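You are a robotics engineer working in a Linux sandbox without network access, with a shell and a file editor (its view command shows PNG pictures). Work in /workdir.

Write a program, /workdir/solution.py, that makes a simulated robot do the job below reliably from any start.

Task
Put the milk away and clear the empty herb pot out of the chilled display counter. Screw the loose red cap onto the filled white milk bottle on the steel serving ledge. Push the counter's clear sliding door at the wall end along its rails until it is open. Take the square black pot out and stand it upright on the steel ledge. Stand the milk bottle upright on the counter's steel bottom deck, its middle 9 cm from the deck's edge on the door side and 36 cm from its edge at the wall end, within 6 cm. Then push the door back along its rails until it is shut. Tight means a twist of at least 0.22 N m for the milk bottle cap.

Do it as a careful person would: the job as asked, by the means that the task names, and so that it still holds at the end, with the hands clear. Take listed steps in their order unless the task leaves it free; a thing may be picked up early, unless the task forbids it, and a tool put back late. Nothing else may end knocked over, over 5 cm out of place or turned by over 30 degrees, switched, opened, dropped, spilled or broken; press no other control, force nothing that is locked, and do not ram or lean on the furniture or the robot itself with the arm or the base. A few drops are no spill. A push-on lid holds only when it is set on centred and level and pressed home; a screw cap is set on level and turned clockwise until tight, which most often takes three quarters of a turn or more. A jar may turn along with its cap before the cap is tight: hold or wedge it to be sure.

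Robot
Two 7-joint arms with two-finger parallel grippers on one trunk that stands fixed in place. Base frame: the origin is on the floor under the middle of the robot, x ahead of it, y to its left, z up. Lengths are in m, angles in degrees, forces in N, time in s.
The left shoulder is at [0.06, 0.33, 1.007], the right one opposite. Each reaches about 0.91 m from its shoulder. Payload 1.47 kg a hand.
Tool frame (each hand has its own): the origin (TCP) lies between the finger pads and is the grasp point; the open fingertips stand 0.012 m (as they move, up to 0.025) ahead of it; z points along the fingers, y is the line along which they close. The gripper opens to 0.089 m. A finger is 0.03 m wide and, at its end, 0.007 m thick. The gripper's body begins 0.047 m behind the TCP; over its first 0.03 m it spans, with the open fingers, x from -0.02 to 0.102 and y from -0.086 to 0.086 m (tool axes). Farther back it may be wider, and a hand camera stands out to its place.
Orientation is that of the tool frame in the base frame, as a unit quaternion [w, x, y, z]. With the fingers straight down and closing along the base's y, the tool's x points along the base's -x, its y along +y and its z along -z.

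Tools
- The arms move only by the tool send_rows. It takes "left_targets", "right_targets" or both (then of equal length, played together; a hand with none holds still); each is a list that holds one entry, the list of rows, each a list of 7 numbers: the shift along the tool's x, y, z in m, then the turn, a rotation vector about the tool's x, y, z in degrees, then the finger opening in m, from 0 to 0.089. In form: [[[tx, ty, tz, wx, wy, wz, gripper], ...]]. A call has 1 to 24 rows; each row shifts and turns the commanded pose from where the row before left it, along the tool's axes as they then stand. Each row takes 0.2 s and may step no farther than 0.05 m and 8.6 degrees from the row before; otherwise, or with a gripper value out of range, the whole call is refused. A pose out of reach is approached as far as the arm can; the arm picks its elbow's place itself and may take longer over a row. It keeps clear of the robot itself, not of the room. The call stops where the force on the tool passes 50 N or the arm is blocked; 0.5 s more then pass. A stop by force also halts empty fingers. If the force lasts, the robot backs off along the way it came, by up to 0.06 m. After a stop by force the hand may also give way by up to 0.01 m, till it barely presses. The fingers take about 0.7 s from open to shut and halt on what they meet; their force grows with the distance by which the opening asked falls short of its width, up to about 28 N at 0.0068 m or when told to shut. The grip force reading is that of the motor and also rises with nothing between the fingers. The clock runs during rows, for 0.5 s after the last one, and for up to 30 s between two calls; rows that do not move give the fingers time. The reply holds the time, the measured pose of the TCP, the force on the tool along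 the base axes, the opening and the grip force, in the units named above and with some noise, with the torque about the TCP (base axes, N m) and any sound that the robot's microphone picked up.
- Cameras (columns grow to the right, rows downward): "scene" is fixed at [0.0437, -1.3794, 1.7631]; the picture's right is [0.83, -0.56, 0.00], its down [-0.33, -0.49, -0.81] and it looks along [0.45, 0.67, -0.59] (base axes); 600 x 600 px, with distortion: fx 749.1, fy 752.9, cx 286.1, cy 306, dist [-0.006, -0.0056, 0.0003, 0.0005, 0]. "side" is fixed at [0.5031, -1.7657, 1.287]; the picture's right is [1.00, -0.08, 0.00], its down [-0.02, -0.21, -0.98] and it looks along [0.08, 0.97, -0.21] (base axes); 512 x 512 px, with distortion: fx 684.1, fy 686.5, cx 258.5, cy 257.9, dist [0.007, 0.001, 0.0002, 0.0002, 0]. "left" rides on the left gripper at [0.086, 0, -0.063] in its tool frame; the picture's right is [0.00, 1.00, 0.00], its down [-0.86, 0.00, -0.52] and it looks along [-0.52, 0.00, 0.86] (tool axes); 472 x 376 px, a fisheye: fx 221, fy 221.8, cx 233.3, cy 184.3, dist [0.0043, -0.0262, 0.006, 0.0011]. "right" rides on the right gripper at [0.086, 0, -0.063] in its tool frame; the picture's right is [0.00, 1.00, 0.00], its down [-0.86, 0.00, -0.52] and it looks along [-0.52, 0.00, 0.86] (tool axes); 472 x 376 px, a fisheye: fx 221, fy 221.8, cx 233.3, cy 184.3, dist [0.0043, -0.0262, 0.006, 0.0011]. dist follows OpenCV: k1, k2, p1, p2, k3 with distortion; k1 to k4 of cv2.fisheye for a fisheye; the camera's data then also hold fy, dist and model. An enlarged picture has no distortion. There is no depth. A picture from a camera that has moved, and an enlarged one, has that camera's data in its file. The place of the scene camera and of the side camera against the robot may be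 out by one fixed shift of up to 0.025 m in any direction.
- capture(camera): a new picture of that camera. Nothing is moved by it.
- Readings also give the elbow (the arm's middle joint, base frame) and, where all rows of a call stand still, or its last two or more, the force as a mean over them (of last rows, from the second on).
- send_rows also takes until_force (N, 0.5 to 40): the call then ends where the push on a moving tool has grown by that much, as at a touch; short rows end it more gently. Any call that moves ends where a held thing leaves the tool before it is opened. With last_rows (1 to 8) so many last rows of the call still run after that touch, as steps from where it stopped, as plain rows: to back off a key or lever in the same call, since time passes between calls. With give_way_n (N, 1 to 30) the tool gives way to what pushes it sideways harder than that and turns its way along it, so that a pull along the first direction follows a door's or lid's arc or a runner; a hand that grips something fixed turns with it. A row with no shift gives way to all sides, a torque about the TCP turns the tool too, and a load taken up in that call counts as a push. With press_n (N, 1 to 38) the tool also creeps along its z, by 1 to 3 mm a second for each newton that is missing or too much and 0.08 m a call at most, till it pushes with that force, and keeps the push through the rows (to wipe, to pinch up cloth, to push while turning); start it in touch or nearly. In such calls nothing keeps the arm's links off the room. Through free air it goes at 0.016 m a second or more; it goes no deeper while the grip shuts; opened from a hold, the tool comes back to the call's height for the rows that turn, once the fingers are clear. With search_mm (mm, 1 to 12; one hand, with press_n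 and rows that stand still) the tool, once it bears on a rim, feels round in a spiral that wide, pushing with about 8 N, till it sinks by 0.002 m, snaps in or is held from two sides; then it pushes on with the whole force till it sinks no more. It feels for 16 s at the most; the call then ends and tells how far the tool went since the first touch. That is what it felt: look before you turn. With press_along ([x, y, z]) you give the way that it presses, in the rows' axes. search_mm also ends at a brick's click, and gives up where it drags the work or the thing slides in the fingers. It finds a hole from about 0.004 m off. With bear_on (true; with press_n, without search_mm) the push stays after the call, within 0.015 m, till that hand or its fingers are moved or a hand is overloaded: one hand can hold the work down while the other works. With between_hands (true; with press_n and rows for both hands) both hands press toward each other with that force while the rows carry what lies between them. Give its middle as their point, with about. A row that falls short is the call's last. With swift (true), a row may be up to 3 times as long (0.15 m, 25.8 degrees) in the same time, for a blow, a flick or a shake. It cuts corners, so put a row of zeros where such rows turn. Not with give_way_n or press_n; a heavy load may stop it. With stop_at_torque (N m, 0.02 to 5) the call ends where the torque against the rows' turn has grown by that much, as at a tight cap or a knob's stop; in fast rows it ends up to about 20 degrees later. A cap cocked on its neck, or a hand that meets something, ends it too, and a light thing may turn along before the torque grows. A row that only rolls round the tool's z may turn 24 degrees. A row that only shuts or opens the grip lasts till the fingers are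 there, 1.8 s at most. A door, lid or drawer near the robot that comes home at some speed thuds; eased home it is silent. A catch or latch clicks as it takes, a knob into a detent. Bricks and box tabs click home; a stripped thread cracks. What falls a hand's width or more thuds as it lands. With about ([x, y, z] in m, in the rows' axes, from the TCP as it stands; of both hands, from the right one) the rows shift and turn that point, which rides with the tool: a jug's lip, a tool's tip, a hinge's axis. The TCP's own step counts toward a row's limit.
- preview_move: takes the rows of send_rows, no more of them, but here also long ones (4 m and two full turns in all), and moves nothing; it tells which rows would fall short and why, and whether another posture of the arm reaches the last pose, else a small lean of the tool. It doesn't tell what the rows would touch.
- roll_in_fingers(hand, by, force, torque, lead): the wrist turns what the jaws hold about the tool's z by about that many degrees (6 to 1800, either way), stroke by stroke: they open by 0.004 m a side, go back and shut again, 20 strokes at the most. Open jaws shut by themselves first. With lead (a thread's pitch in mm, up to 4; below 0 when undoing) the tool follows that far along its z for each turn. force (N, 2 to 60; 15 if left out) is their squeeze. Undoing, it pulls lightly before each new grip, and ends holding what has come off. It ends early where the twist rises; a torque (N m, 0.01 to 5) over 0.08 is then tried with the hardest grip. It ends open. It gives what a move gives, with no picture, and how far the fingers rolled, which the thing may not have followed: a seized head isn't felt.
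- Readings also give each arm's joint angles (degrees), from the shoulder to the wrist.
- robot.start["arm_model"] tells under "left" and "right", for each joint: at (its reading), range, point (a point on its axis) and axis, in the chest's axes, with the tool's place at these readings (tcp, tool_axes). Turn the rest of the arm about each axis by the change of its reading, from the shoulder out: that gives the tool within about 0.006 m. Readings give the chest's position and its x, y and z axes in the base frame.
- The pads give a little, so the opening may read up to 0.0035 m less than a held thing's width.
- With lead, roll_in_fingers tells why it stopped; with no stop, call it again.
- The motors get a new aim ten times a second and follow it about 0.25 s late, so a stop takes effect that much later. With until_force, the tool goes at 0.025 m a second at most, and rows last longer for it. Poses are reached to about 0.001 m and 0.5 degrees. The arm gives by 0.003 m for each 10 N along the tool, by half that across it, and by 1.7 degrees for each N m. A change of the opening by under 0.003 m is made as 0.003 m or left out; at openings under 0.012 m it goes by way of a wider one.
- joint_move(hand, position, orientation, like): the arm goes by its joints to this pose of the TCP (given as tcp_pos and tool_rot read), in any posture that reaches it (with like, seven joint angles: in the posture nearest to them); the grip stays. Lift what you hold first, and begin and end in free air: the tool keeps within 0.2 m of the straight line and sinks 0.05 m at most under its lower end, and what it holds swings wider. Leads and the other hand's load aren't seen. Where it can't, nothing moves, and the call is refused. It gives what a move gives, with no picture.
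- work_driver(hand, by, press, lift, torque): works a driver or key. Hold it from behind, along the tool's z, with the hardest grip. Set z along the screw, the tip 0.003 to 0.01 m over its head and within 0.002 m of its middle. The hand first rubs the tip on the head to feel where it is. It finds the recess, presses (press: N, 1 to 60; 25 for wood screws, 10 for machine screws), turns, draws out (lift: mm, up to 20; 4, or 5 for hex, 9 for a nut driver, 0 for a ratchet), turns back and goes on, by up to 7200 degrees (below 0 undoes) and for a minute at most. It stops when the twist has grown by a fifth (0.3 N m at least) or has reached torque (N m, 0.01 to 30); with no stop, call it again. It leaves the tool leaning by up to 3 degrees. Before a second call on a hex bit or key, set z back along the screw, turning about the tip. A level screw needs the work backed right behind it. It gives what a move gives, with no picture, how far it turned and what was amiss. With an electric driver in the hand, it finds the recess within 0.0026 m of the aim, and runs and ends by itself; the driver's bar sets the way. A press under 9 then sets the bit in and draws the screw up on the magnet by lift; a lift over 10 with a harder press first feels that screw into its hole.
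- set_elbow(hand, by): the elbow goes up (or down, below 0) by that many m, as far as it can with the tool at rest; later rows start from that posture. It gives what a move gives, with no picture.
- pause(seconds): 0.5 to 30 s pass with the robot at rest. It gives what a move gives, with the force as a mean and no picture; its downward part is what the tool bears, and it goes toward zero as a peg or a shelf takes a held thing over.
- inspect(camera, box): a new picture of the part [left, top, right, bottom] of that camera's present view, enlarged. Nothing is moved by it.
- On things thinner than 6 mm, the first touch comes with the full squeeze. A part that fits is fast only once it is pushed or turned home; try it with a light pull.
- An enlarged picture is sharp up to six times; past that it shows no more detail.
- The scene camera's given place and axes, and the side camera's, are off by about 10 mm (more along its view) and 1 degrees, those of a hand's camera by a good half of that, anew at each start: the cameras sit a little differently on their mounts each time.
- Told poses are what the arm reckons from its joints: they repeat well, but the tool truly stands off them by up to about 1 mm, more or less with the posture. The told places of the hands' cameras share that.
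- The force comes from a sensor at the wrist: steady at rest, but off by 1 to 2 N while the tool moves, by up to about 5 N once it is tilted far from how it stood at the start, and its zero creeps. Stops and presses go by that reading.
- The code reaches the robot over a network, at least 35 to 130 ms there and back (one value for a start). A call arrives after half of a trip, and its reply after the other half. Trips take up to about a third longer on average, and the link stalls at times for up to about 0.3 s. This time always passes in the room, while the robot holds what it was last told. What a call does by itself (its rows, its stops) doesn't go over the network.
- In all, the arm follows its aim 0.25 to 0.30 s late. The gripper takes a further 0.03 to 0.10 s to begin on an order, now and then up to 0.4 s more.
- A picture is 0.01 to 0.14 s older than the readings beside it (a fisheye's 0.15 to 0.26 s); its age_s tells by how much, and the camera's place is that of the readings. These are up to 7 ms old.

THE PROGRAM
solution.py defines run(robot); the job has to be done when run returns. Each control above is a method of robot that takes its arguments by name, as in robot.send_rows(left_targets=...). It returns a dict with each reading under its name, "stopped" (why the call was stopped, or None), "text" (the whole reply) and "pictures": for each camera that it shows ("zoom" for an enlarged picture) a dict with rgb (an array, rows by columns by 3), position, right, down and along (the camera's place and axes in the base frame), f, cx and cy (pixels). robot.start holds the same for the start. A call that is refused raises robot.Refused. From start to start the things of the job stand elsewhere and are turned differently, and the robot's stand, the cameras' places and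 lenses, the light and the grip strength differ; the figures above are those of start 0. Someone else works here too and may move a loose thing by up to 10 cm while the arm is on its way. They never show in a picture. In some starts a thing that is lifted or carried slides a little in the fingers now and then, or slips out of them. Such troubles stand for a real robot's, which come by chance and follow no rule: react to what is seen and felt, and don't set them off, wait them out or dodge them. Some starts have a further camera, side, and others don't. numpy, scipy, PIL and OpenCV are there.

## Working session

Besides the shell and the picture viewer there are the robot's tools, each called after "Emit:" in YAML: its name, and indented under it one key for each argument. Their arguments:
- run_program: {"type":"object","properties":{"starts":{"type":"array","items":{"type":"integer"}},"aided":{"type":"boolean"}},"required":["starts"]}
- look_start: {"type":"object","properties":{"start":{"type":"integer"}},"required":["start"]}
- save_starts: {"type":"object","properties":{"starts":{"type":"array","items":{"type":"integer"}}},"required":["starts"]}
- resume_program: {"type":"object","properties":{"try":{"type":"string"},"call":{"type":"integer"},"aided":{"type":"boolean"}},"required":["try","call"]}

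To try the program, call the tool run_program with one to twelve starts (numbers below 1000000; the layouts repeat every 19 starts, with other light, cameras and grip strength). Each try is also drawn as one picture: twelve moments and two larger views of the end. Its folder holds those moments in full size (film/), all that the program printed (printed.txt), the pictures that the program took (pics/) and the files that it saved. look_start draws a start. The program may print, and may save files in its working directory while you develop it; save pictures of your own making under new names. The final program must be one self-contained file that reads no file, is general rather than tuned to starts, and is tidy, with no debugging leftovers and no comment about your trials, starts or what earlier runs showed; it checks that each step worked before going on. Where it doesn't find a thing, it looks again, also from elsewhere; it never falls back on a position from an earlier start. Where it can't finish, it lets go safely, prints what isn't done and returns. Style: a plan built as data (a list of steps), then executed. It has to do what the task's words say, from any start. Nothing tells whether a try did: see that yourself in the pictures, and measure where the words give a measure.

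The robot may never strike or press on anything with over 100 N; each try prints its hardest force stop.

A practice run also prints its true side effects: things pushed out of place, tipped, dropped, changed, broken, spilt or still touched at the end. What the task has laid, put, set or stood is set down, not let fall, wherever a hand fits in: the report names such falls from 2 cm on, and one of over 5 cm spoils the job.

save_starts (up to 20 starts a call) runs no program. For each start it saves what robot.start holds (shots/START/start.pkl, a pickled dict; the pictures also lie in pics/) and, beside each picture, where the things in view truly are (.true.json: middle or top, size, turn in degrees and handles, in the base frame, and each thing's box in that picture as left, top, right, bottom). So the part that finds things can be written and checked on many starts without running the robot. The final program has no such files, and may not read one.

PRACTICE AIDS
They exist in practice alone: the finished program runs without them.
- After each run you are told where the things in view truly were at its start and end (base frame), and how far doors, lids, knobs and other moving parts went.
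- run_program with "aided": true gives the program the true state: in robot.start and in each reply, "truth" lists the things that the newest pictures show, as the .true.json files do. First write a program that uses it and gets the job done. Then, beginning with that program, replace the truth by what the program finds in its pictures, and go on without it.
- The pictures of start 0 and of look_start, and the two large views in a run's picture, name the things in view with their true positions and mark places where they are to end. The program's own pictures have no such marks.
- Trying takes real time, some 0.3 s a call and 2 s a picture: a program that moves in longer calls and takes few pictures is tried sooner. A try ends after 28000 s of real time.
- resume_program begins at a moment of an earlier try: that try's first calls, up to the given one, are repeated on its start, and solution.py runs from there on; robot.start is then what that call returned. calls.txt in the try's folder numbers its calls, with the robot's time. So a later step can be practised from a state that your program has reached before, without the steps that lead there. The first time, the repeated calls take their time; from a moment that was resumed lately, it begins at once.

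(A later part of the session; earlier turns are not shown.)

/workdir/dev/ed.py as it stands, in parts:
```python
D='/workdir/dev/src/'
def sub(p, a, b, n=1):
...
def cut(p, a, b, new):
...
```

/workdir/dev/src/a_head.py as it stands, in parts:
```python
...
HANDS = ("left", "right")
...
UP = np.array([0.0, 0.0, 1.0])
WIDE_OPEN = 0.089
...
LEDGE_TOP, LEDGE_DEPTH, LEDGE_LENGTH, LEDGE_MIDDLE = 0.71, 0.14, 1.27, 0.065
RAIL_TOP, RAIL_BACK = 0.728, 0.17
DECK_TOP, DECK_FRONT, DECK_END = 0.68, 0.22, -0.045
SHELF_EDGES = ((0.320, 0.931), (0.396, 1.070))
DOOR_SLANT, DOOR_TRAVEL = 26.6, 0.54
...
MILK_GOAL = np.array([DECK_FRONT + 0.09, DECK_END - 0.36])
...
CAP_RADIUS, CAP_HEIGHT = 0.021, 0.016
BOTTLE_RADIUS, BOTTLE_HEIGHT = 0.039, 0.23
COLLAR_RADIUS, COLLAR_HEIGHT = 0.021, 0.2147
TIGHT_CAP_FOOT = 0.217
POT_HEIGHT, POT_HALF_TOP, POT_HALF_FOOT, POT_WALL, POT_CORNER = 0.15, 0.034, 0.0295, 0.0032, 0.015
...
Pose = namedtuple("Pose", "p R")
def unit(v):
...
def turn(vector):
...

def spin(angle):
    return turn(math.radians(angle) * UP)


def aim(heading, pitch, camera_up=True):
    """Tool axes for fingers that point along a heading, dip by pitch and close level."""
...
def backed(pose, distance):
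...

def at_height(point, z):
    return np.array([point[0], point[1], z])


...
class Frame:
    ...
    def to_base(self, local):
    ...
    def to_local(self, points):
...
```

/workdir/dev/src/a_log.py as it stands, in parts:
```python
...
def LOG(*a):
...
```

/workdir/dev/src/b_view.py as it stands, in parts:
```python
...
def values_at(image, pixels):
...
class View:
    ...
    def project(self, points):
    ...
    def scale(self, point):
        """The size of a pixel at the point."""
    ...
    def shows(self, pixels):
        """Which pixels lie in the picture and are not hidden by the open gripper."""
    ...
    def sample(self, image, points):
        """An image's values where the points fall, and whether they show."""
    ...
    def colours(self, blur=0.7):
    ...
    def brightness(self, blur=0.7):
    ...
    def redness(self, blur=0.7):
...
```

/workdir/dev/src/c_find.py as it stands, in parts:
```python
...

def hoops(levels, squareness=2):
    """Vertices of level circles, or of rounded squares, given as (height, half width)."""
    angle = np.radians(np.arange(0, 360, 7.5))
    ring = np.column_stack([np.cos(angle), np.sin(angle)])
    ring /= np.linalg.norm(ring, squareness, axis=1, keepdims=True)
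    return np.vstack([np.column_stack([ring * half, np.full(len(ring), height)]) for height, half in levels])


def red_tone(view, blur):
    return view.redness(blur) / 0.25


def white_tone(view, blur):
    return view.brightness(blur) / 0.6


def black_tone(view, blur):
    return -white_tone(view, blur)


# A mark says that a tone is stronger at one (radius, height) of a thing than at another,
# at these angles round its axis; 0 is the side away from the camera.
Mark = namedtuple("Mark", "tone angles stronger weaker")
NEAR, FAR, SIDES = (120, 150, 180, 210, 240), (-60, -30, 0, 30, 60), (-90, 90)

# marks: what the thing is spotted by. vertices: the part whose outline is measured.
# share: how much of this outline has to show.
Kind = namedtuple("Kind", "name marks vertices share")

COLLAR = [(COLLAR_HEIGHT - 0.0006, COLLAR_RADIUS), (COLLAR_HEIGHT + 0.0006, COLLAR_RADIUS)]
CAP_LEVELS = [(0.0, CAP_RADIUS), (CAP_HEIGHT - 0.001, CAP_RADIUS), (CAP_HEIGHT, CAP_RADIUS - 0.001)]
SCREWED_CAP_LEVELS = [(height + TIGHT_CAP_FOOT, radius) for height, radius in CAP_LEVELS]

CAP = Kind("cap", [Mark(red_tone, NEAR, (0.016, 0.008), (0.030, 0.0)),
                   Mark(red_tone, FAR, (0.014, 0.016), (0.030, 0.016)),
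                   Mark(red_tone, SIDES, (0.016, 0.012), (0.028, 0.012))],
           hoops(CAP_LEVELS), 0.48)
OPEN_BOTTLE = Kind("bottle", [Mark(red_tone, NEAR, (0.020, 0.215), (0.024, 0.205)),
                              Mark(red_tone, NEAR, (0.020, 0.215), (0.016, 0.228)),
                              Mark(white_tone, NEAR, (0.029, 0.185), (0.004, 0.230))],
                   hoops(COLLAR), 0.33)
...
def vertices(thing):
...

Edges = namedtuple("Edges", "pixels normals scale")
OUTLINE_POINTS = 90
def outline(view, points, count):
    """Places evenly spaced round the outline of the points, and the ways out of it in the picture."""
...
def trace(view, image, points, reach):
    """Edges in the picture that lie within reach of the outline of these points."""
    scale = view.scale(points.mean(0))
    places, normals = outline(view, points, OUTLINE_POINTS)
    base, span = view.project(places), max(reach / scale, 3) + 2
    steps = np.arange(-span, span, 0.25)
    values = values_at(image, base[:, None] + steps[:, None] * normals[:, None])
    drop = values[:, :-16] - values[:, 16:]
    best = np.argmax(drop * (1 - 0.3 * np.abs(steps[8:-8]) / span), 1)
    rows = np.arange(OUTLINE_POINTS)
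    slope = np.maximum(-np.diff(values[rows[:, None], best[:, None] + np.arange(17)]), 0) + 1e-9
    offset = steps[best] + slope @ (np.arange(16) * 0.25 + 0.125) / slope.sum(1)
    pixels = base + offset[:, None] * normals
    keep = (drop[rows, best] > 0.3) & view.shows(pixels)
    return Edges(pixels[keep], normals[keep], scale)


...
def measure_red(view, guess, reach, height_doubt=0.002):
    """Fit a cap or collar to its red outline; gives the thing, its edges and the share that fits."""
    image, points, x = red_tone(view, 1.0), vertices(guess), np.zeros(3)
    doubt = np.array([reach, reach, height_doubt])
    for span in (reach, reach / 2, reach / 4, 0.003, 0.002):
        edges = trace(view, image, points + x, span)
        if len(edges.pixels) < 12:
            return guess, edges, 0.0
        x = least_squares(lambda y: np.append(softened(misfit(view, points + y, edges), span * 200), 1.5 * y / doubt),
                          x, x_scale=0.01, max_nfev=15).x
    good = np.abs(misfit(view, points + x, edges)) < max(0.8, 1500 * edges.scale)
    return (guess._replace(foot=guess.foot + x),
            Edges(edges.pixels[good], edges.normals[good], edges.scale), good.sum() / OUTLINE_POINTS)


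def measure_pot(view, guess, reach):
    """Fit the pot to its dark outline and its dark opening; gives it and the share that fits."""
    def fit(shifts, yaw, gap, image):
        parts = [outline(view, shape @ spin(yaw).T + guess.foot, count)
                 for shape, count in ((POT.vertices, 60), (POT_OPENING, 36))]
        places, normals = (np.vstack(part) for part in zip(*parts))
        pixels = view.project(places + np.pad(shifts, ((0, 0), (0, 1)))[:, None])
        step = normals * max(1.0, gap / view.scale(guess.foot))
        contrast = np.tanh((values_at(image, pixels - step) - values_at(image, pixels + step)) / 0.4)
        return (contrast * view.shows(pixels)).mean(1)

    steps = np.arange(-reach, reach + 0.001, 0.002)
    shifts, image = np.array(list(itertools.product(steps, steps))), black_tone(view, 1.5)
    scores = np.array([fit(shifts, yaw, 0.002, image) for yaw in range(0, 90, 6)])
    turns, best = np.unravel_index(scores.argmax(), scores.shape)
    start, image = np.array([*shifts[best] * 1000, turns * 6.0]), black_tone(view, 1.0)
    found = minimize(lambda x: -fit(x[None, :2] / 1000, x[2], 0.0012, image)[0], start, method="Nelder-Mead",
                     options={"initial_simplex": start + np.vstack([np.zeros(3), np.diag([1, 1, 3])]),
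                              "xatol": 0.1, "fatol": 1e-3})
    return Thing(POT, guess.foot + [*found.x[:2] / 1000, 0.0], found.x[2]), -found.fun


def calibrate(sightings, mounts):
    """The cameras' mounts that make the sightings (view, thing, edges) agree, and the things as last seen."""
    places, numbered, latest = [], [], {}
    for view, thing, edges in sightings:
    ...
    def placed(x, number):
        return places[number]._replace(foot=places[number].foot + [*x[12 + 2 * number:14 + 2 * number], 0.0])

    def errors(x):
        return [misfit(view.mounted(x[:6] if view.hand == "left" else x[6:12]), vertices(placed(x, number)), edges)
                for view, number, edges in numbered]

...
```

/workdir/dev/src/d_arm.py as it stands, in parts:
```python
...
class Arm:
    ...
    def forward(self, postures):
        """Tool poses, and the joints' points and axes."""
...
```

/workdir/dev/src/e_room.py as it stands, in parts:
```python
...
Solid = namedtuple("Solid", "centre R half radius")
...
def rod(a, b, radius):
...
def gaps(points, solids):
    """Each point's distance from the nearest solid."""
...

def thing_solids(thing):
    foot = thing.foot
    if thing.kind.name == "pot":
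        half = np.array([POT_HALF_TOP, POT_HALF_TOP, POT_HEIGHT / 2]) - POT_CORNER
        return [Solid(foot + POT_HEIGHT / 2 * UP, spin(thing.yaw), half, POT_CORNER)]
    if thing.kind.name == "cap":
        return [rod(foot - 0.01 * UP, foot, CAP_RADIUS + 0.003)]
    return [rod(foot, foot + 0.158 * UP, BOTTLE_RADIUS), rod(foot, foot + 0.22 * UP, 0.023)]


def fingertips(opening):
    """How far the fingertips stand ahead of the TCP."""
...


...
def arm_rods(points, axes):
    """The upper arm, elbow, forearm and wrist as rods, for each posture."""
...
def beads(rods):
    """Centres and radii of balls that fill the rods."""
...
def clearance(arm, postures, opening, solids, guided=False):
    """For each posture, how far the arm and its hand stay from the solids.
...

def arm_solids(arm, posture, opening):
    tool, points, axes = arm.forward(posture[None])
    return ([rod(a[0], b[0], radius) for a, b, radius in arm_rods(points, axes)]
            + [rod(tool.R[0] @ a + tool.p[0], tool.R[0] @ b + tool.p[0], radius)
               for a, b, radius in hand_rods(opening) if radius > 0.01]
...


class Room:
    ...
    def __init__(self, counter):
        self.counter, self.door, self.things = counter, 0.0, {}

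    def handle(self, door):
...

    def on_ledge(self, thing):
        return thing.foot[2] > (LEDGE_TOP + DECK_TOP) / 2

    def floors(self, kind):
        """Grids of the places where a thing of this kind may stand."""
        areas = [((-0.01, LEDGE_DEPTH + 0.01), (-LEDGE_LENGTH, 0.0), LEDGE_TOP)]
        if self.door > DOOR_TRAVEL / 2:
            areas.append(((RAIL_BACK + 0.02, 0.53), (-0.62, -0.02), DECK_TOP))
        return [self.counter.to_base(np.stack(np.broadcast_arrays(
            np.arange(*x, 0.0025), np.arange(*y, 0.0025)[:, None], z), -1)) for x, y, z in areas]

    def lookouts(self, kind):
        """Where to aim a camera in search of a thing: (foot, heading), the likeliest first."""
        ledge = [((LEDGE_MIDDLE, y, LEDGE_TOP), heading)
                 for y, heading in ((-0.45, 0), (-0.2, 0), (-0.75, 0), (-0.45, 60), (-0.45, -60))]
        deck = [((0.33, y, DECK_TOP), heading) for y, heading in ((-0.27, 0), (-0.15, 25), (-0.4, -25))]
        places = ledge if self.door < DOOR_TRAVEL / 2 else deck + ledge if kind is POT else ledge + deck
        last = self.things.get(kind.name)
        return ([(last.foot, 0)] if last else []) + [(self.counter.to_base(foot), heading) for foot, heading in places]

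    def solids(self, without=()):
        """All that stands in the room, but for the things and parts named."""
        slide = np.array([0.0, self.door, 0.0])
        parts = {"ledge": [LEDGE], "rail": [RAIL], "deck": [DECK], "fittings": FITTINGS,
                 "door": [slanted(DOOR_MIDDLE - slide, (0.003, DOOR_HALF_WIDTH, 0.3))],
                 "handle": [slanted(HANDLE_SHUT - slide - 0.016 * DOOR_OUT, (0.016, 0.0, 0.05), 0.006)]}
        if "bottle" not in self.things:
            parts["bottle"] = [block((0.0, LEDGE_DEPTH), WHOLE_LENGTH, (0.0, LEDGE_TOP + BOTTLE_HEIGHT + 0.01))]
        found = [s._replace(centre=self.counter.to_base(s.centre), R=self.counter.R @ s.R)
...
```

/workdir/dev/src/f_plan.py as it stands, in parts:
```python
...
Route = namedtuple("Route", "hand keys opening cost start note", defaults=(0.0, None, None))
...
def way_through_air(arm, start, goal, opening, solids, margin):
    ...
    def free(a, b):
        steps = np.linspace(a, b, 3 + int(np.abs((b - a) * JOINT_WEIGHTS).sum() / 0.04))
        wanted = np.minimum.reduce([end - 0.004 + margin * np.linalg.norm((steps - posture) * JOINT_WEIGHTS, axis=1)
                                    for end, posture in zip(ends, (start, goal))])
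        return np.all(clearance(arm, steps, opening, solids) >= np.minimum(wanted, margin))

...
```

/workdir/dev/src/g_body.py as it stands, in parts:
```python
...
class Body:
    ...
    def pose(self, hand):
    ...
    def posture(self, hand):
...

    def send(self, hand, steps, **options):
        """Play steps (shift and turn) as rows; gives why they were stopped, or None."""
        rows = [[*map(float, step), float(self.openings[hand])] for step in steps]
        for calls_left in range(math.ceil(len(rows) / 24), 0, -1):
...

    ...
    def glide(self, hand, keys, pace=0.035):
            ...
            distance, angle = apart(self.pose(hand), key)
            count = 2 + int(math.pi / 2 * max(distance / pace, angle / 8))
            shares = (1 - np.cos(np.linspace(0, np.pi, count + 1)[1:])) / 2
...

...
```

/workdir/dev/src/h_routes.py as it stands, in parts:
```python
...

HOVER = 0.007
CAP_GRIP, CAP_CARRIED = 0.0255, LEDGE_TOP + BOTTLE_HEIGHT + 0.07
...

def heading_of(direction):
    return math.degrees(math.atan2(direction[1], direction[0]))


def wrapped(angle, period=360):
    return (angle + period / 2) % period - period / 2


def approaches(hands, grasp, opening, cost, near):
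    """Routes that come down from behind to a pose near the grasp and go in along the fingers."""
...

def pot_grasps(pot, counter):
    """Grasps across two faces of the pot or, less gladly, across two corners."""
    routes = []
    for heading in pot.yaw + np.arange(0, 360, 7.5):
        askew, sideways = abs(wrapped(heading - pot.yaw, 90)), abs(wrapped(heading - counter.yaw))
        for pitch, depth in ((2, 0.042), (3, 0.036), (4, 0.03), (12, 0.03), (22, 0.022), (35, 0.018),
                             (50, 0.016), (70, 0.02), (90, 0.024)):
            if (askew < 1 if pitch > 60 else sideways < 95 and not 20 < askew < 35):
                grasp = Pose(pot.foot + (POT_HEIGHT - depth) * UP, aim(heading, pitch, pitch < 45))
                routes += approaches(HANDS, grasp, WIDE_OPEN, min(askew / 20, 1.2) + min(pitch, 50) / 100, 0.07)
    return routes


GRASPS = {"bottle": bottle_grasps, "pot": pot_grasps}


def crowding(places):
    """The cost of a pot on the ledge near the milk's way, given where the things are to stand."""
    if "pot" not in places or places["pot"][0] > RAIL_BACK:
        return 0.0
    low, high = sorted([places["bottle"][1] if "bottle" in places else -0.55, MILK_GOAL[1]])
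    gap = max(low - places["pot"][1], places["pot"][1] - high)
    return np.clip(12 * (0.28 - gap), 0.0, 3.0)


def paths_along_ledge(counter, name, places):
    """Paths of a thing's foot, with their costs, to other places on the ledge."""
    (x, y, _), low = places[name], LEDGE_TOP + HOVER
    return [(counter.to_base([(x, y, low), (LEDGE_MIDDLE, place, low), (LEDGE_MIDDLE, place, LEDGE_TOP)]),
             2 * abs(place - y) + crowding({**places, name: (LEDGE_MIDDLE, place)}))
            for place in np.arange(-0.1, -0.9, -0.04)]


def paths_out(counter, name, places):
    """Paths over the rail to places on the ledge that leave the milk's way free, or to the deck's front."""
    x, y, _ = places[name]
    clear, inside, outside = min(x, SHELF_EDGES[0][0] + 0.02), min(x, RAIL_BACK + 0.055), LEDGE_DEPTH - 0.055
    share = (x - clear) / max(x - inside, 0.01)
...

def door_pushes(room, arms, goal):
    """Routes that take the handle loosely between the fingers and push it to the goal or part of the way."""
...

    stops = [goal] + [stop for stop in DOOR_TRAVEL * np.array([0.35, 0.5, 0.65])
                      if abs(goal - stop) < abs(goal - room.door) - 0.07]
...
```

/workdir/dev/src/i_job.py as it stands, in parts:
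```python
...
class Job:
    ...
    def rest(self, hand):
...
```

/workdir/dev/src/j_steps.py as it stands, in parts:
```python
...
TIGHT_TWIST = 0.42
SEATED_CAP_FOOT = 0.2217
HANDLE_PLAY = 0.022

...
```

```bash
cd /workdir/dev; cp -r src /tmp/src_010; cat > /tmp/e.py <<'E'
import sys; sys.path.insert(0,'/workdir/dev')
from ed import *
# ---- head
sub('a_head.py','''def spin(angle):''','''def heading_of(direction):
    return math.degrees(math.atan2(direction[1], direction[0]))


def wrapped(angle, period=360):
    return (angle + period / 2) % period - period / 2


def spin(angle):''')
cut('h_routes.py','def heading_of','def approaches','')
sub('a_head.py','''def at_height(point, z):''','''def steps(low, high, step):
    return np.arange(low, high + step / 2, step)


def at_height(point, z):''')
# ---- find
cut('c_find.py','def hoops(','Edges = namedtuple','''def hoops(levels, squareness=2):
    """Vertices of level circles, or of rounded squares, given as (height, half width)."""
    angle = np.radians(np.arange(0, 360, 7.5))
    ring = np.column_stack([np.cos(angle), np.sin(angle)])
    ring /= np.linalg.norm(ring, squareness, axis=1, keepdims=True)
    return np.vstack([np.column_stack([ring * half, np.full(len(ring), height)]) for height, half in levels])


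def red_tone(view, blur):
    return view.redness(blur) / 0.25


def white_tone(view, blur):
    return view.brightness(blur) / 0.6


def black_tone(view, blur):
    return -white_tone(view, blur)


# A mark says that a tone is stronger at one (radius, height) of a standing thing than at
# another, at these angles round its axis; 0 is the side away from the camera.
Mark = namedtuple("Mark", "tone angles stronger weaker")
NEAR, FAR, SIDES = (120, 150, 180, 210, 240), (-60, -30, 0, 30, 60), (-90, 90)

# A part stands out by its tone; count is the number of places at which its outline is tried.
Part = namedtuple("Part", "tone vertices count")

# The first part is the one that a standing thing is measured by; share: how much of it has to show.
Kind = namedtuple("Kind", "name height share parts marks")

COLLAR = [(COLLAR_HEIGHT - 0.0006, COLLAR_RADIUS), (COLLAR_HEIGHT + 0.0006, COLLAR_RADIUS)]
CAP_LEVELS = [(0.0, CAP_RADIUS), (CAP_HEIGHT - 0.001, CAP_RADIUS), (CAP_HEIGHT, CAP_RADIUS - 0.001)]
SCREWED_CAP_LEVELS = [(height + TIGHT_CAP_FOOT, radius) for height, radius in CAP_LEVELS]
BOTTLE_BODY = Part(white_tone, hoops([(height, BOTTLE_RADIUS) for height in (0.0, 0.06, 0.11, 0.16)]
                                     + [(0.174, 0.035), (0.188, 0.027), (0.205, 0.019)]), 70)

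CAP = Kind("cap", CAP_HEIGHT, 0.48, [Part(red_tone, hoops(CAP_LEVELS), 48)],
           [Mark(red_tone, NEAR, (0.016, 0.008), (0.030, 0.0)),
            Mark(red_tone, FAR, (0.014, 0.016), (0.030, 0.016)),
            Mark(red_tone, SIDES, (0.016, 0.012), (0.028, 0.012))])
OPEN_BOTTLE = Kind("bottle", BOTTLE_HEIGHT, 0.33, [Part(red_tone, hoops(COLLAR), 30), BOTTLE_BODY],
                   [Mark(red_tone, NEAR, (0.020, 0.215), (0.024, 0.205)),
                    Mark(red_tone, NEAR, (0.020, 0.215), (0.016, 0.228)),
                    Mark(white_tone, NEAR, (0.029, 0.185), (0.004, 0.230))])
CAPPED_BOTTLE = Kind("bottle", BOTTLE_HEIGHT, 0.6, [Part(red_tone, hoops(COLLAR + SCREWED_CAP_LEVELS), 40), BOTTLE_BODY],
                     [Mark(red_tone, NEAR, (0.018, 0.224), (0.026, 0.2)),
                      Mark(red_tone, FAR, (0.014, 0.229), (0.028, 0.24)),
                      Mark(red_tone, SIDES, (0.016, 0.226), (0.028, 0.226)),
                      Mark(white_tone, NEAR, (0.029, 0.185), (0.016, 0.226))])
POT = Kind("pot", POT_HEIGHT, 0.5,
           [Part(black_tone, hoops([(0.0, POT_HALF_FOOT), (POT_HEIGHT, POT_HALF_TOP)], 5), 60),
            Part(black_tone, hoops([(POT_HEIGHT, POT_HALF_TOP - POT_WALL)], 5), 36)],
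           [Mark(black_tone, (side,), (0.024, height), (0.048, height)) for side in SIDES for height in (0.03, 0.12)]
           + [Mark(black_tone, (160, 180, 200), (0.022, 0.005), (0.048, 0.0)),
              Mark(black_tone, (-20, 0, 20), (0.02, 0.145), (0.05, 0.155))])


class Thing(namedtuple("Thing", "kind foot R")):
    """A thing as last seen: the middle of its foot, and its axes."""

    def points(self, vertices=None):
        return (self.kind.parts[0].vertices if vertices is None else vertices) @ self.R.T + self.foot

    def turned(self, R, pivot):
        return Thing(self.kind, pivot + R @ (self.foot - pivot), R @ self.R)

    def shifted(self, by):
        return self._replace(foot=self.foot + by)

    @property
    def axis(self):
        return self.R[:, 2]

    @property
    def yaw(self):
        return heading_of(self.R[:, 0])

    @property
    def tilt(self):
        return math.degrees(math.acos(np.clip(self.axis[2], -1, 1)))

    @property
    def middle(self):
        return self.foot + self.axis * self.kind.height / 2

    @property
    def place(self):
        """The point under its middle, as low as its lowest part."""
        return at_height(self.middle, min(self.points(part.vertices)[:, 2].min() for part in self.kind.parts))


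def resting(kind, place, R=np.eye(3)):
    thing = Thing(kind, np.zeros(3), R)
    return thing.shifted(place - thing.place)


def lying(heading):
    """The axes of a thing that lies with its top toward the heading."""
    return spin(heading) @ turn([0.0, math.pi / 2, 0.0])


def peaks(score, size):
    return [tuple(index) for index in np.argwhere((score == maximum_filter(score, size)) & (score > 0.25))]


def spot(view, kind, places):
    """The places, of a grid, where the marks of the standing thing show well: (score, thing)."""
    images = {tone: tone(view, 0.7) for tone in {mark.tone for mark in kind.marks}}
    away = np.arctan2(places[..., 1] - view.p[1], places[..., 0] - view.p[0])
    contrasts = []
    for mark in kind.marks:
        angle = away[..., None] + np.radians(mark.angles)
        outward = np.stack([np.cos(angle), np.sin(angle), 0 * angle], -1)
        (strong, seen), (weak, also) = (view.sample(images[mark.tone], places[:, :, None] + r * outward + h * UP)
                                        for r, h in (mark.stronger, mark.weaker))
        contrasts.append((np.tanh(strong - weak) * (seen & also)).mean(-1))
    score = cv2.GaussianBlur(np.min(contrasts, 0) + 0.5 * np.mean(contrasts, 0), (0, 0), 0.7)
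    LOG("spot", kind.name, np.round(sorted((score[index] for index in peaks(score, 15)), reverse=True)[:4], 2))
    return [(score[index], resting(kind, places[index])) for index in peaks(score, 15)]


def spot_lying(view, kind, places):
    """The places, of a grid, where the sides and ends of the lying thing show well: (score, thing)."""
    places, headings = places[::2, ::2], range(0, 360, 12)
    parts = [(part.tone(view, 0.7), part.vertices[:, 0].max(), part.vertices[:, 2].min(), part.vertices[:, 2].max())
             for part in kind.parts if np.ptp(part.vertices[:, 2])]
    scores = []
    for heading in headings:
        thing = resting(kind, np.zeros(3), lying(heading))
        aside = unit(np.cross(thing.axis, places + thing.middle - view.p))
        contrasts = []
        for image, radius, low, high in parts:
            sides = [(low + share * (high - low), side * 0.7 * radius * aside, side * (radius + 0.01) * aside)
                     for share in (0.2, 0.7) for side in (1, -1)]
            ends = [(end, -side * 0.005 * thing.axis, side * (0.6 * radius + 0.004) * thing.axis)
                    for end, side in ((low, -1), (high, 1))]
            for height, *offsets in sides + ends:
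                (strong, seen), (weak, also) = (view.sample(image, places + thing.foot + height * thing.axis + offset)
                                                for offset in offsets)
                contrasts.append(np.tanh(strong - weak) * (seen & also))
        scores.append(np.mean(contrasts, 0) + 0.3 * np.min(contrasts, 0))
    score, best = np.max(scores, 0), np.argmax(scores, 0)
    LOG("spot lying", kind.name, np.round(sorted((score[index] for index in peaks(score, 9)), reverse=True)[:4], 2))
    return [(score[index], resting(kind, places[index], lying(headings[best[index]]))) for index in peaks(score, 9)]


''')
sub('c_find.py','''    steps = np.arange(-span, span, 0.25)
    values = values_at(image, base[:, None] + steps[:, None] * normals[:, None])''','''    across = steps(-span, span, 0.25)
    values = values_at(image, base[:, None] + across[:, None] * normals[:, None])''')
sub('c_find.py','np.abs(steps[8:-8])','np.abs(across[8:-8])')
sub('c_find.py','offset = steps[best]','offset = across[best]')
sub('c_find.py','red_tone(view, 1.0), vertices(guess),','red_tone(view, 1.0), guess.points(),')
sub('c_find.py','''    return (guess._replace(foot=guess.foot + x),
            Edges(edges.pixels[good], edges.normals[good], edges.scale), good.sum() / OUTLINE_POINTS)''','''    return guess.shifted(x), Edges(edges.pixels[good], edges.normals[good], edges.scale), good.sum() / OUTLINE_POINTS''')
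cut('c_find.py','def measure_pot','def calibrate','''def tones(view, kind):
    return [part.tone(view, 1.0) for part in kind.parts]


def shape_scores(view, images, thing, shifts=np.zeros((1, 3)), gap=0.0012):
    """For each shift of the thing, how well the outlines of its parts show."""
    contrasts = []
    for part, image in zip(thing.kind.parts, images):
        points = thing.points(part.vertices)
        if np.ptp(part.vertices[:, 2]) or (view.p - points[0]) @ thing.axis > 0:
            places, normals = outline(view, points, part.count)
            pixels = view.project(places + shifts[:, None])
            step = normals * max(1.0, gap / view.scale(points.mean(0)))
            contrast = values_at(image, pixels - step) - values_at(image, pixels + step)
            contrasts.append(np.tanh(contrast / 0.4) * view.shows(pixels))
    return np.hstack(contrasts).mean(1)


def fit_shape(view, guess, pivot, turns, slides):
    """Fit a thing to its outlines, by turns (axis, angles) and slides (way, lengths); gives it and its score."""
    def turned(angles):
        thing = guess
        for (axis, _), angle in zip(turns, angles):
            thing = thing.turned(turn(math.radians(angle) * axis), pivot)
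        return thing

    def moved(x):
        return turned(x[len(slides):]).shifted(x[:len(slides)] @ ways / 1000)

    images, ways = tones(view, guess.kind), np.array([way for way, _ in slides])
    angles, lengths = (np.array(list(itertools.product(*(values for _, values in moves)))) for moves in (turns, slides))
    scores = np.array([shape_scores(view, images, turned(row), lengths @ ways, 0.0024) for row in angles])
    best_turn, best_slide = np.unravel_index(scores.argmax(), scores.shape)
    start = np.append(lengths[best_slide] * 1000, angles[best_turn])
    simplex = start + np.vstack([0 * start, np.diag([1.5] * len(slides) + [3.0] * len(turns))])
    found = minimize(lambda x: -shape_scores(view, images, moved(x))[0], start, method="Nelder-Mead",
                     options={"initial_simplex": simplex, "xatol": 0.2, "fatol": 2e-3})
    return moved(found.x), -found.fun


def measure_resting(view, guess, reach):
    """Fit the standing pot, or a thing that lies on its side."""
    slides = [(way, steps(-reach, reach, 0.002)) for way in np.eye(3)[:2]]
    most = 18 if guess.tilt > 45 and guess.kind is not CAP else 42
    return fit_shape(view, guess, guess.middle, [(UP, steps(-most, most, 6))], slides)


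def measure_held(view, guess, tool):
    """Fit a thing that may have slid down between the fingers, swung on them or twisted."""
    closing = tool.R[:, 1]
    turns = [(guess.axis, steps(-12, 12, 12))] * (guess.kind is POT) + [(closing, steps(-42, 42, 7))]
    slides = [(UP, steps(-0.045, 0.009, 0.003)), (np.cross(closing, UP), steps(-0.012, 0.012, 0.003))]
    return fit_shape(view, guess, tool.p, turns, slides)


def right_way_round(view, cap):
    """The cap, turned end over end if the end that faces the camera is not what it should be."""
    shows_top = (view.p - cap.middle) @ cap.axis > 0
    image = np.log(view.colours()[0] + 12)
    rim, inside = ([view.sample(image, cap.points(hoops([(CAP_HEIGHT * shows_top, radius)])))[0] for radius in radii]
                   for radii in (steps(0.019, 0.0205, 0.0005), steps(0.015, 0.018, 0.0005)))
    hollowness = np.median(np.max(rim, 0) - np.min(inside, 0))
    LOG("hollow", round(hollowness, 2))
    return cap.turned(turn(math.pi * cap.R[:, 1]), cap.middle) if (hollowness > 0.2) == shows_top else cap


''')
sub('c_find.py','places[number]._replace(foot=places[number].foot + [*x[12 + 2 * number:14 + 2 * number], 0.0])','places[number].shifted([*x[12 + 2 * number:14 + 2 * number], 0.0])')
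sub('c_find.py','vertices(placed(x, number))','placed(x, number).points()')
# ---- room
cut('e_room.py','def thing_solids','def fingertips','''def thing_solids(thing):
    if thing.kind is POT:
        half = np.array([POT_HALF_TOP, POT_HALF_TOP, POT_HEIGHT / 2]) - POT_CORNER
        return [Solid(thing.middle, thing.R, half, POT_CORNER)]
    if thing.kind is CAP:
        return [rod(thing.middle - 0.008 * UP, thing.middle, CAP_RADIUS + 0.002)]
    return [rod(thing.foot + 0.02 * thing.axis, thing.foot + height * thing.axis, radius)
            for height, radius in ((0.158, BOTTLE_RADIUS), (0.22, 0.023))]


''')
sub('e_room.py','''def arm_solids(arm, posture, opening):
    tool, points, axes = arm.forward(posture[None])
    return ([rod(a[0], b[0], radius) for a, b, radius in arm_rods(points, axes)]
            + [rod(tool.R[0] @ a + tool.p[0], tool.R[0] @ b + tool.p[0], radius)''','''def arm_solids(arm, posture, opening, margin=0.0):
    tool, points, axes = arm.forward(posture[None])
    return ([rod(a[0], b[0], radius + margin) for a, b, radius in arm_rods(points, axes)]
            + [rod(tool.R[0] @ a + tool.p[0], tool.R[0] @ b + tool.p[0], radius + margin)''')
sub('e_room.py','''        self.counter, self.door, self.things = counter, 0.0, {}
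''','''        self.counter, self.door, self.things, self.fallen = counter, 0.0, {}, set()
''')
cut('e_room.py','    def on_ledge','    def solids','''    def on_ledge(self, thing):
        return self.counter.to_local(thing.middle)[0] < RAIL_BACK

    def under(self, thing):
        """The place on the ledge or the deck that lies under a thing."""
        return at_height(thing.middle, LEDGE_TOP if self.on_ledge(thing) else DECK_TOP)

    def floors(self, kind):
        """Grids of the places where a thing of this kind may rest."""
        areas = [((-0.01, LEDGE_DEPTH + 0.01), (-LEDGE_LENGTH, 0.0), LEDGE_TOP)]
        if self.door > DOOR_TRAVEL / 2:
            areas.append(((RAIL_BACK + 0.02, 0.53), (-0.62, -0.02), DECK_TOP))
        if kind is CAP and "cap" in self.fallen:
            x, y, z = self.counter.to_local(self.things["bottle"].foot)
            areas.append(((x - 0.01, x + 0.01), (y - 0.01, y + 0.01), z + SEATED_CAP_FOOT))
        return [self.counter.to_base(np.stack(np.broadcast_arrays(
            steps(*x, 0.0025), steps(*y, 0.0025)[:, None], z), -1)) for x, y, z in areas]

    def lookouts(self, kind):
        """Where to aim a camera in search of a thing: (place, heading), the likeliest first."""
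        ledge = [((LEDGE_MIDDLE, y, LEDGE_TOP), heading)
                 for y, heading in ((-0.45, 0), (-0.2, 0), (-0.75, 0), (-0.45, 60), (-0.45, -60), (-1.0, -30))]
        deck = [((0.33, y, DECK_TOP), heading) for y, heading in ((-0.27, 0), (-0.15, 25), (-0.4, -25))]
        places = ledge if self.door < DOOR_TRAVEL / 2 else deck + ledge if kind is POT else ledge + deck
        last = [(self.things[kind.name].place, heading) for heading in (0, 50, -50)] if kind.name in self.things else []
        return last[:1] + [(self.counter.to_base(place), heading) for place, heading in places] + last[1:]

''')
sub('a_head.py','TIGHT_CAP_FOOT = 0.217','SEATED_CAP_FOOT, TIGHT_CAP_FOOT = 0.2217, 0.218')
sub('j_steps.py','SEATED_CAP_FOOT = 0.2217\n','')
sub('f_plan.py','''        steps = np.linspace(a, b, 3''','''        stops = np.linspace(a, b, 3''')
sub('f_plan.py','norm((steps - posture)','norm((stops - posture)')
sub('f_plan.py','clearance(arm, steps, opening','clearance(arm, stops, opening')
sub('g_body.py','''    def send(self, hand, steps, **options):
        """Play steps (shift and turn) as rows; gives why they were stopped, or None."""
        rows = [[*map(float, step), float(self.openings[hand])] for step in steps]''','''    def send(self, hand, moves, **options):
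        """Play moves (shift and turn) as rows; gives why they were stopped, or None."""
        rows = [[*map(float, move), float(self.openings[hand])] for move in moves]''')
sub('g_body.py','''            count = 2 + int(math.pi / 2 * max''','''            if distance < 0.0005 and angle < 0.3:
                continue
            count = 2 + int(math.pi / 2 * max''')
# ---- routes
sub('h_routes.py','HOVER = 0.007','HOVER, OVER_RAIL = 0.01, RAIL_TOP + 0.035')
cut('h_routes.py','def pot_grasps','def crowding','''def pot_grasps(pot, counter):
    """Grasps across two faces of the pot or, less gladly, askew or across two corners."""
    routes = []
    for face, askew in itertools.product(range(0, 360, 90), (0, -5, 5, -10, 10, -16, 16, 38, 45, 52)):
        heading = pot.yaw + face + askew
        for pitch, depth in ((2, 0.042), (3, 0.036), (4, 0.03), (12, 0.03), (22, 0.022), (35, 0.018),
                             (50, 0.016), (70, 0.02), (90, 0.024)):
            if (askew == 0 if pitch > 60 else abs(wrapped(heading - counter.yaw)) < 95):
                grasp = Pose(pot.foot + (POT_HEIGHT - depth) * UP, aim(heading, pitch, pitch < 45))
                cost = min(abs(askew) / 14, 1.4) + min(pitch, 50) / 100
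                routes += approaches(HANDS, grasp, WIDE_OPEN, cost, 0.07)
    return routes


def fallen_grasps(thing):
    """Grasps with which a thing that lies, or the cap upside down, can be given a quarter turn."""
    footward = heading_of(-thing.axis)
    if thing.kind is not CAP:
        height = 0.105 if thing.kind is POT else 0.12
        return [route for dip in (4, 12, 24, 36) for route in approaches(
            HANDS, Pose(thing.foot + (height + dip / 2000) * thing.axis, aim(footward, 90 - dip, False)),
            WIDE_OPEN, dip / 100, 0.07)]
    if thing.tilt < 135:
        holds = [(aim(footward, dip, dip < 45), 0.0, 0.015) for dip in (25, 35, 55, 65, 75)]
    else:
        holds = [(aim(heading, dip), -0.0115, 0.0065 + dip / 2800) for heading in range(0, 360, 20) for dip in (22, 32)]
    return [route for R, across, ahead in holds
            for route in approaches(HANDS, Pose(thing.middle - R @ [across, 0.0, ahead], R), 0.066, 0.0, 0.045)]


def grasps(thing, counter):
    if thing.tilt > 45:
        return fallen_grasps(thing)
    return {"cap": cap_grasps, "bottle": bottle_grasps, "pot": pot_grasps}[thing.kind.name](thing, counter)


''')
cut('h_routes.py','def paths_along_ledge','def door_pushes','''def paths_along_ledge(name, places):
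    """Paths of a thing's foot, with their costs, to other places on the ledge."""
    (x, y, _), low = places[name], LEDGE_TOP + HOVER
    return [([(x, y, low), (LEDGE_MIDDLE, place, low), (LEDGE_MIDDLE, place, LEDGE_TOP)],
             2 * abs(place - y) + crowding({**places, name: (LEDGE_MIDDLE, place)}))
            for place in steps(-0.86, -0.1, 0.04)]


def paths_out(name, places):
    """Paths over the rail to places on the ledge that leave the milk's way free, or to the deck's front."""
    x, y, _ = places[name]
    clear, inside, outside = min(x, SHELF_EDGES[0][0] + 0.02), min(x, RAIL_BACK + 0.06), LEDGE_DEPTH - 0.06
    share = (x - clear) / max(x - inside, 0.01)
    deck, ledge = DECK_TOP + HOVER, LEDGE_TOP + HOVER
    paths = []
    for gate in steps(-0.46, -0.11, 0.07):
        for place in {gate, -0.11, -0.18, -0.63, -0.72}:
            feet = [(x, y, deck), (clear, y + share * (gate - y), deck), (inside, gate, deck + 0.022),
                    (inside, gate, OVER_RAIL), (outside, gate, OVER_RAIL), (outside - 0.01, gate, ledge),
                    (LEDGE_MIDDLE, place, ledge), (LEDGE_MIDDLE, place, LEDGE_TOP)]
            paths.append((feet, abs(gate - y) + abs(place - gate) + crowding({**places, name: feet[-1]})))
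        if x > DECK_FRONT + 0.06:
            feet = [(x, y, deck), (DECK_FRONT + 0.05, gate, deck), (DECK_FRONT + 0.05, gate, DECK_TOP)]
            paths.append((feet, 4 + 3 * abs(gate + 0.3)))
    return paths


def paths_in(name, places):
    """Paths over the rail and low over the deck to the milk's place."""
    x, y, _ = places[name]
    inside, outside = RAIL_BACK + 0.06, LEDGE_DEPTH - 0.06
    deck, ledge = DECK_TOP + HOVER, LEDGE_TOP + HOVER
    end = [(*MILK_GOAL, deck), (*MILK_GOAL, DECK_TOP)]
    if x > RAIL_BACK:
        return [([(x, y, deck)] + end, 0.0)]
    return [([(x, y, ledge), (outside, gate, ledge), (outside, gate, OVER_RAIL), (inside, gate, OVER_RAIL),
              (inside + 0.01, gate, deck)] + end, abs(gate - y) + abs(gate - MILK_GOAL[1]))
            for gate in (-0.3, -0.36, -0.405, -0.44)]


def paths_down(name, places):
    """Paths to the nearest places on the ledge or the deck."""
    x, y, z = places[name]
    paths = []
    for depth, floor in ((LEDGE_MIDDLE, LEDGE_TOP), (max(x, DECK_FRONT + 0.03), DECK_TOP)):
        crossing = LEDGE_DEPTH - 0.04 < max(x, depth) and min(x, depth) < RAIL_BACK + 0.04
        for high, aside in itertools.product({max(z, floor + 2 * HOVER, OVER_RAIL * crossing), max(z, OVER_RAIL)},
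                                             (0.0, -0.05, 0.05, -0.11, 0.11, -0.18, 0.18)):
            feet = [(x, y, high)] + [(depth, y + aside, height) for height in (high, floor + HOVER, floor)]
            paths.append((feet, 4 * (abs(depth - x) + abs(aside) + high - floor)))
    return paths


def path_gaps(thing, feet, solids):
    """How near the upright thing comes to the solids at each point along a path of its foot."""
    centres, radii = beads({"cap": [(0.0 * UP, CAP_HEIGHT * UP, CAP_RADIUS)], "pot": [(0.03 * UP, 0.12 * UP, 0.036)],
                            "bottle": [(0.02 * UP, 0.158 * UP, BOTTLE_RADIUS), (0.16 * UP, 0.212 * UP, CAP_RADIUS)]
                            }[thing.kind.name])
    places = np.vstack([np.linspace(a, b, 20) for a, b in zip([thing.place, *feet], feet)])
    return (gaps(places[:, None] + centres, solids) - radii).min(1)


def righting(thing, pose):
    """The turn that stands a held thing upright or, where it is upside down, lays it on its side."""
    if thing.tilt > 135:
        return turn(math.pi / 2 * unit(np.cross(UP, pose.R[:, 2])))
    return turn(math.radians(thing.tilt) * unit(np.cross(thing.axis, UP) + 1e-12))


def carries(hand, arm, pose, posture, thing, paths, cost=0.0):
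    """Routes for a hand that holds the thing: up, upright, along each path, turning on the way, and back off it."""
    upright = righting(thing, pose)
    righted = resting(thing.kind, np.zeros(3), upright @ thing.R)
    hold = Pose(righted.foot + upright @ (pose.p - thing.foot), upright @ pose.R)
    routes = []
    for feet, path_cost in paths:
        walked = np.cumsum(np.linalg.norm(np.diff([thing.place, *feet], axis=0)[:, :2], axis=1)) + (thing.tilt > 45)
        straight = wrapped(heading_of(feet[-1] - arm.shoulder) - heading_of(hold.R[:, 2]))
        for swing in {0.0, *(straight + aside for aside in (0, -20, 20, -45, 45, *[-75, 75] * (thing.tilt > 45)))}:
            turns = [spin(swing * share) for share in walked / max(walked[-1], 0.01)]
            keys = [Pose(foot + R @ hold.p, R @ hold.R) for foot, R in zip(feet, turns)]
            lifted = Pose(at_height(pose.p, max(pose.p[2], keys[0].p[2])), pose.R)
            before = backed(keys[-1], 0.075)
            for back, rise, extra in ((0.08, 0.05, 0.0), (0.02, 0.13, 0.2)):
                routes.append(Route(hand, [pose, lifted, *keys, before, shifted(backed(before, back), rise * UP)],
                                    WIDE_OPEN, cost + path_cost + extra + abs(swing) / 150, posture,
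                                    righted.turned(turns[-1], np.zeros(3)).shifted(feet[-1])))
    return routes


''')
sub('h_routes.py','''    stops = [goal] + [stop''','''    stops = [goal] + [stop''')
E
python /tmp/e.py
```

```text
(no output)
```

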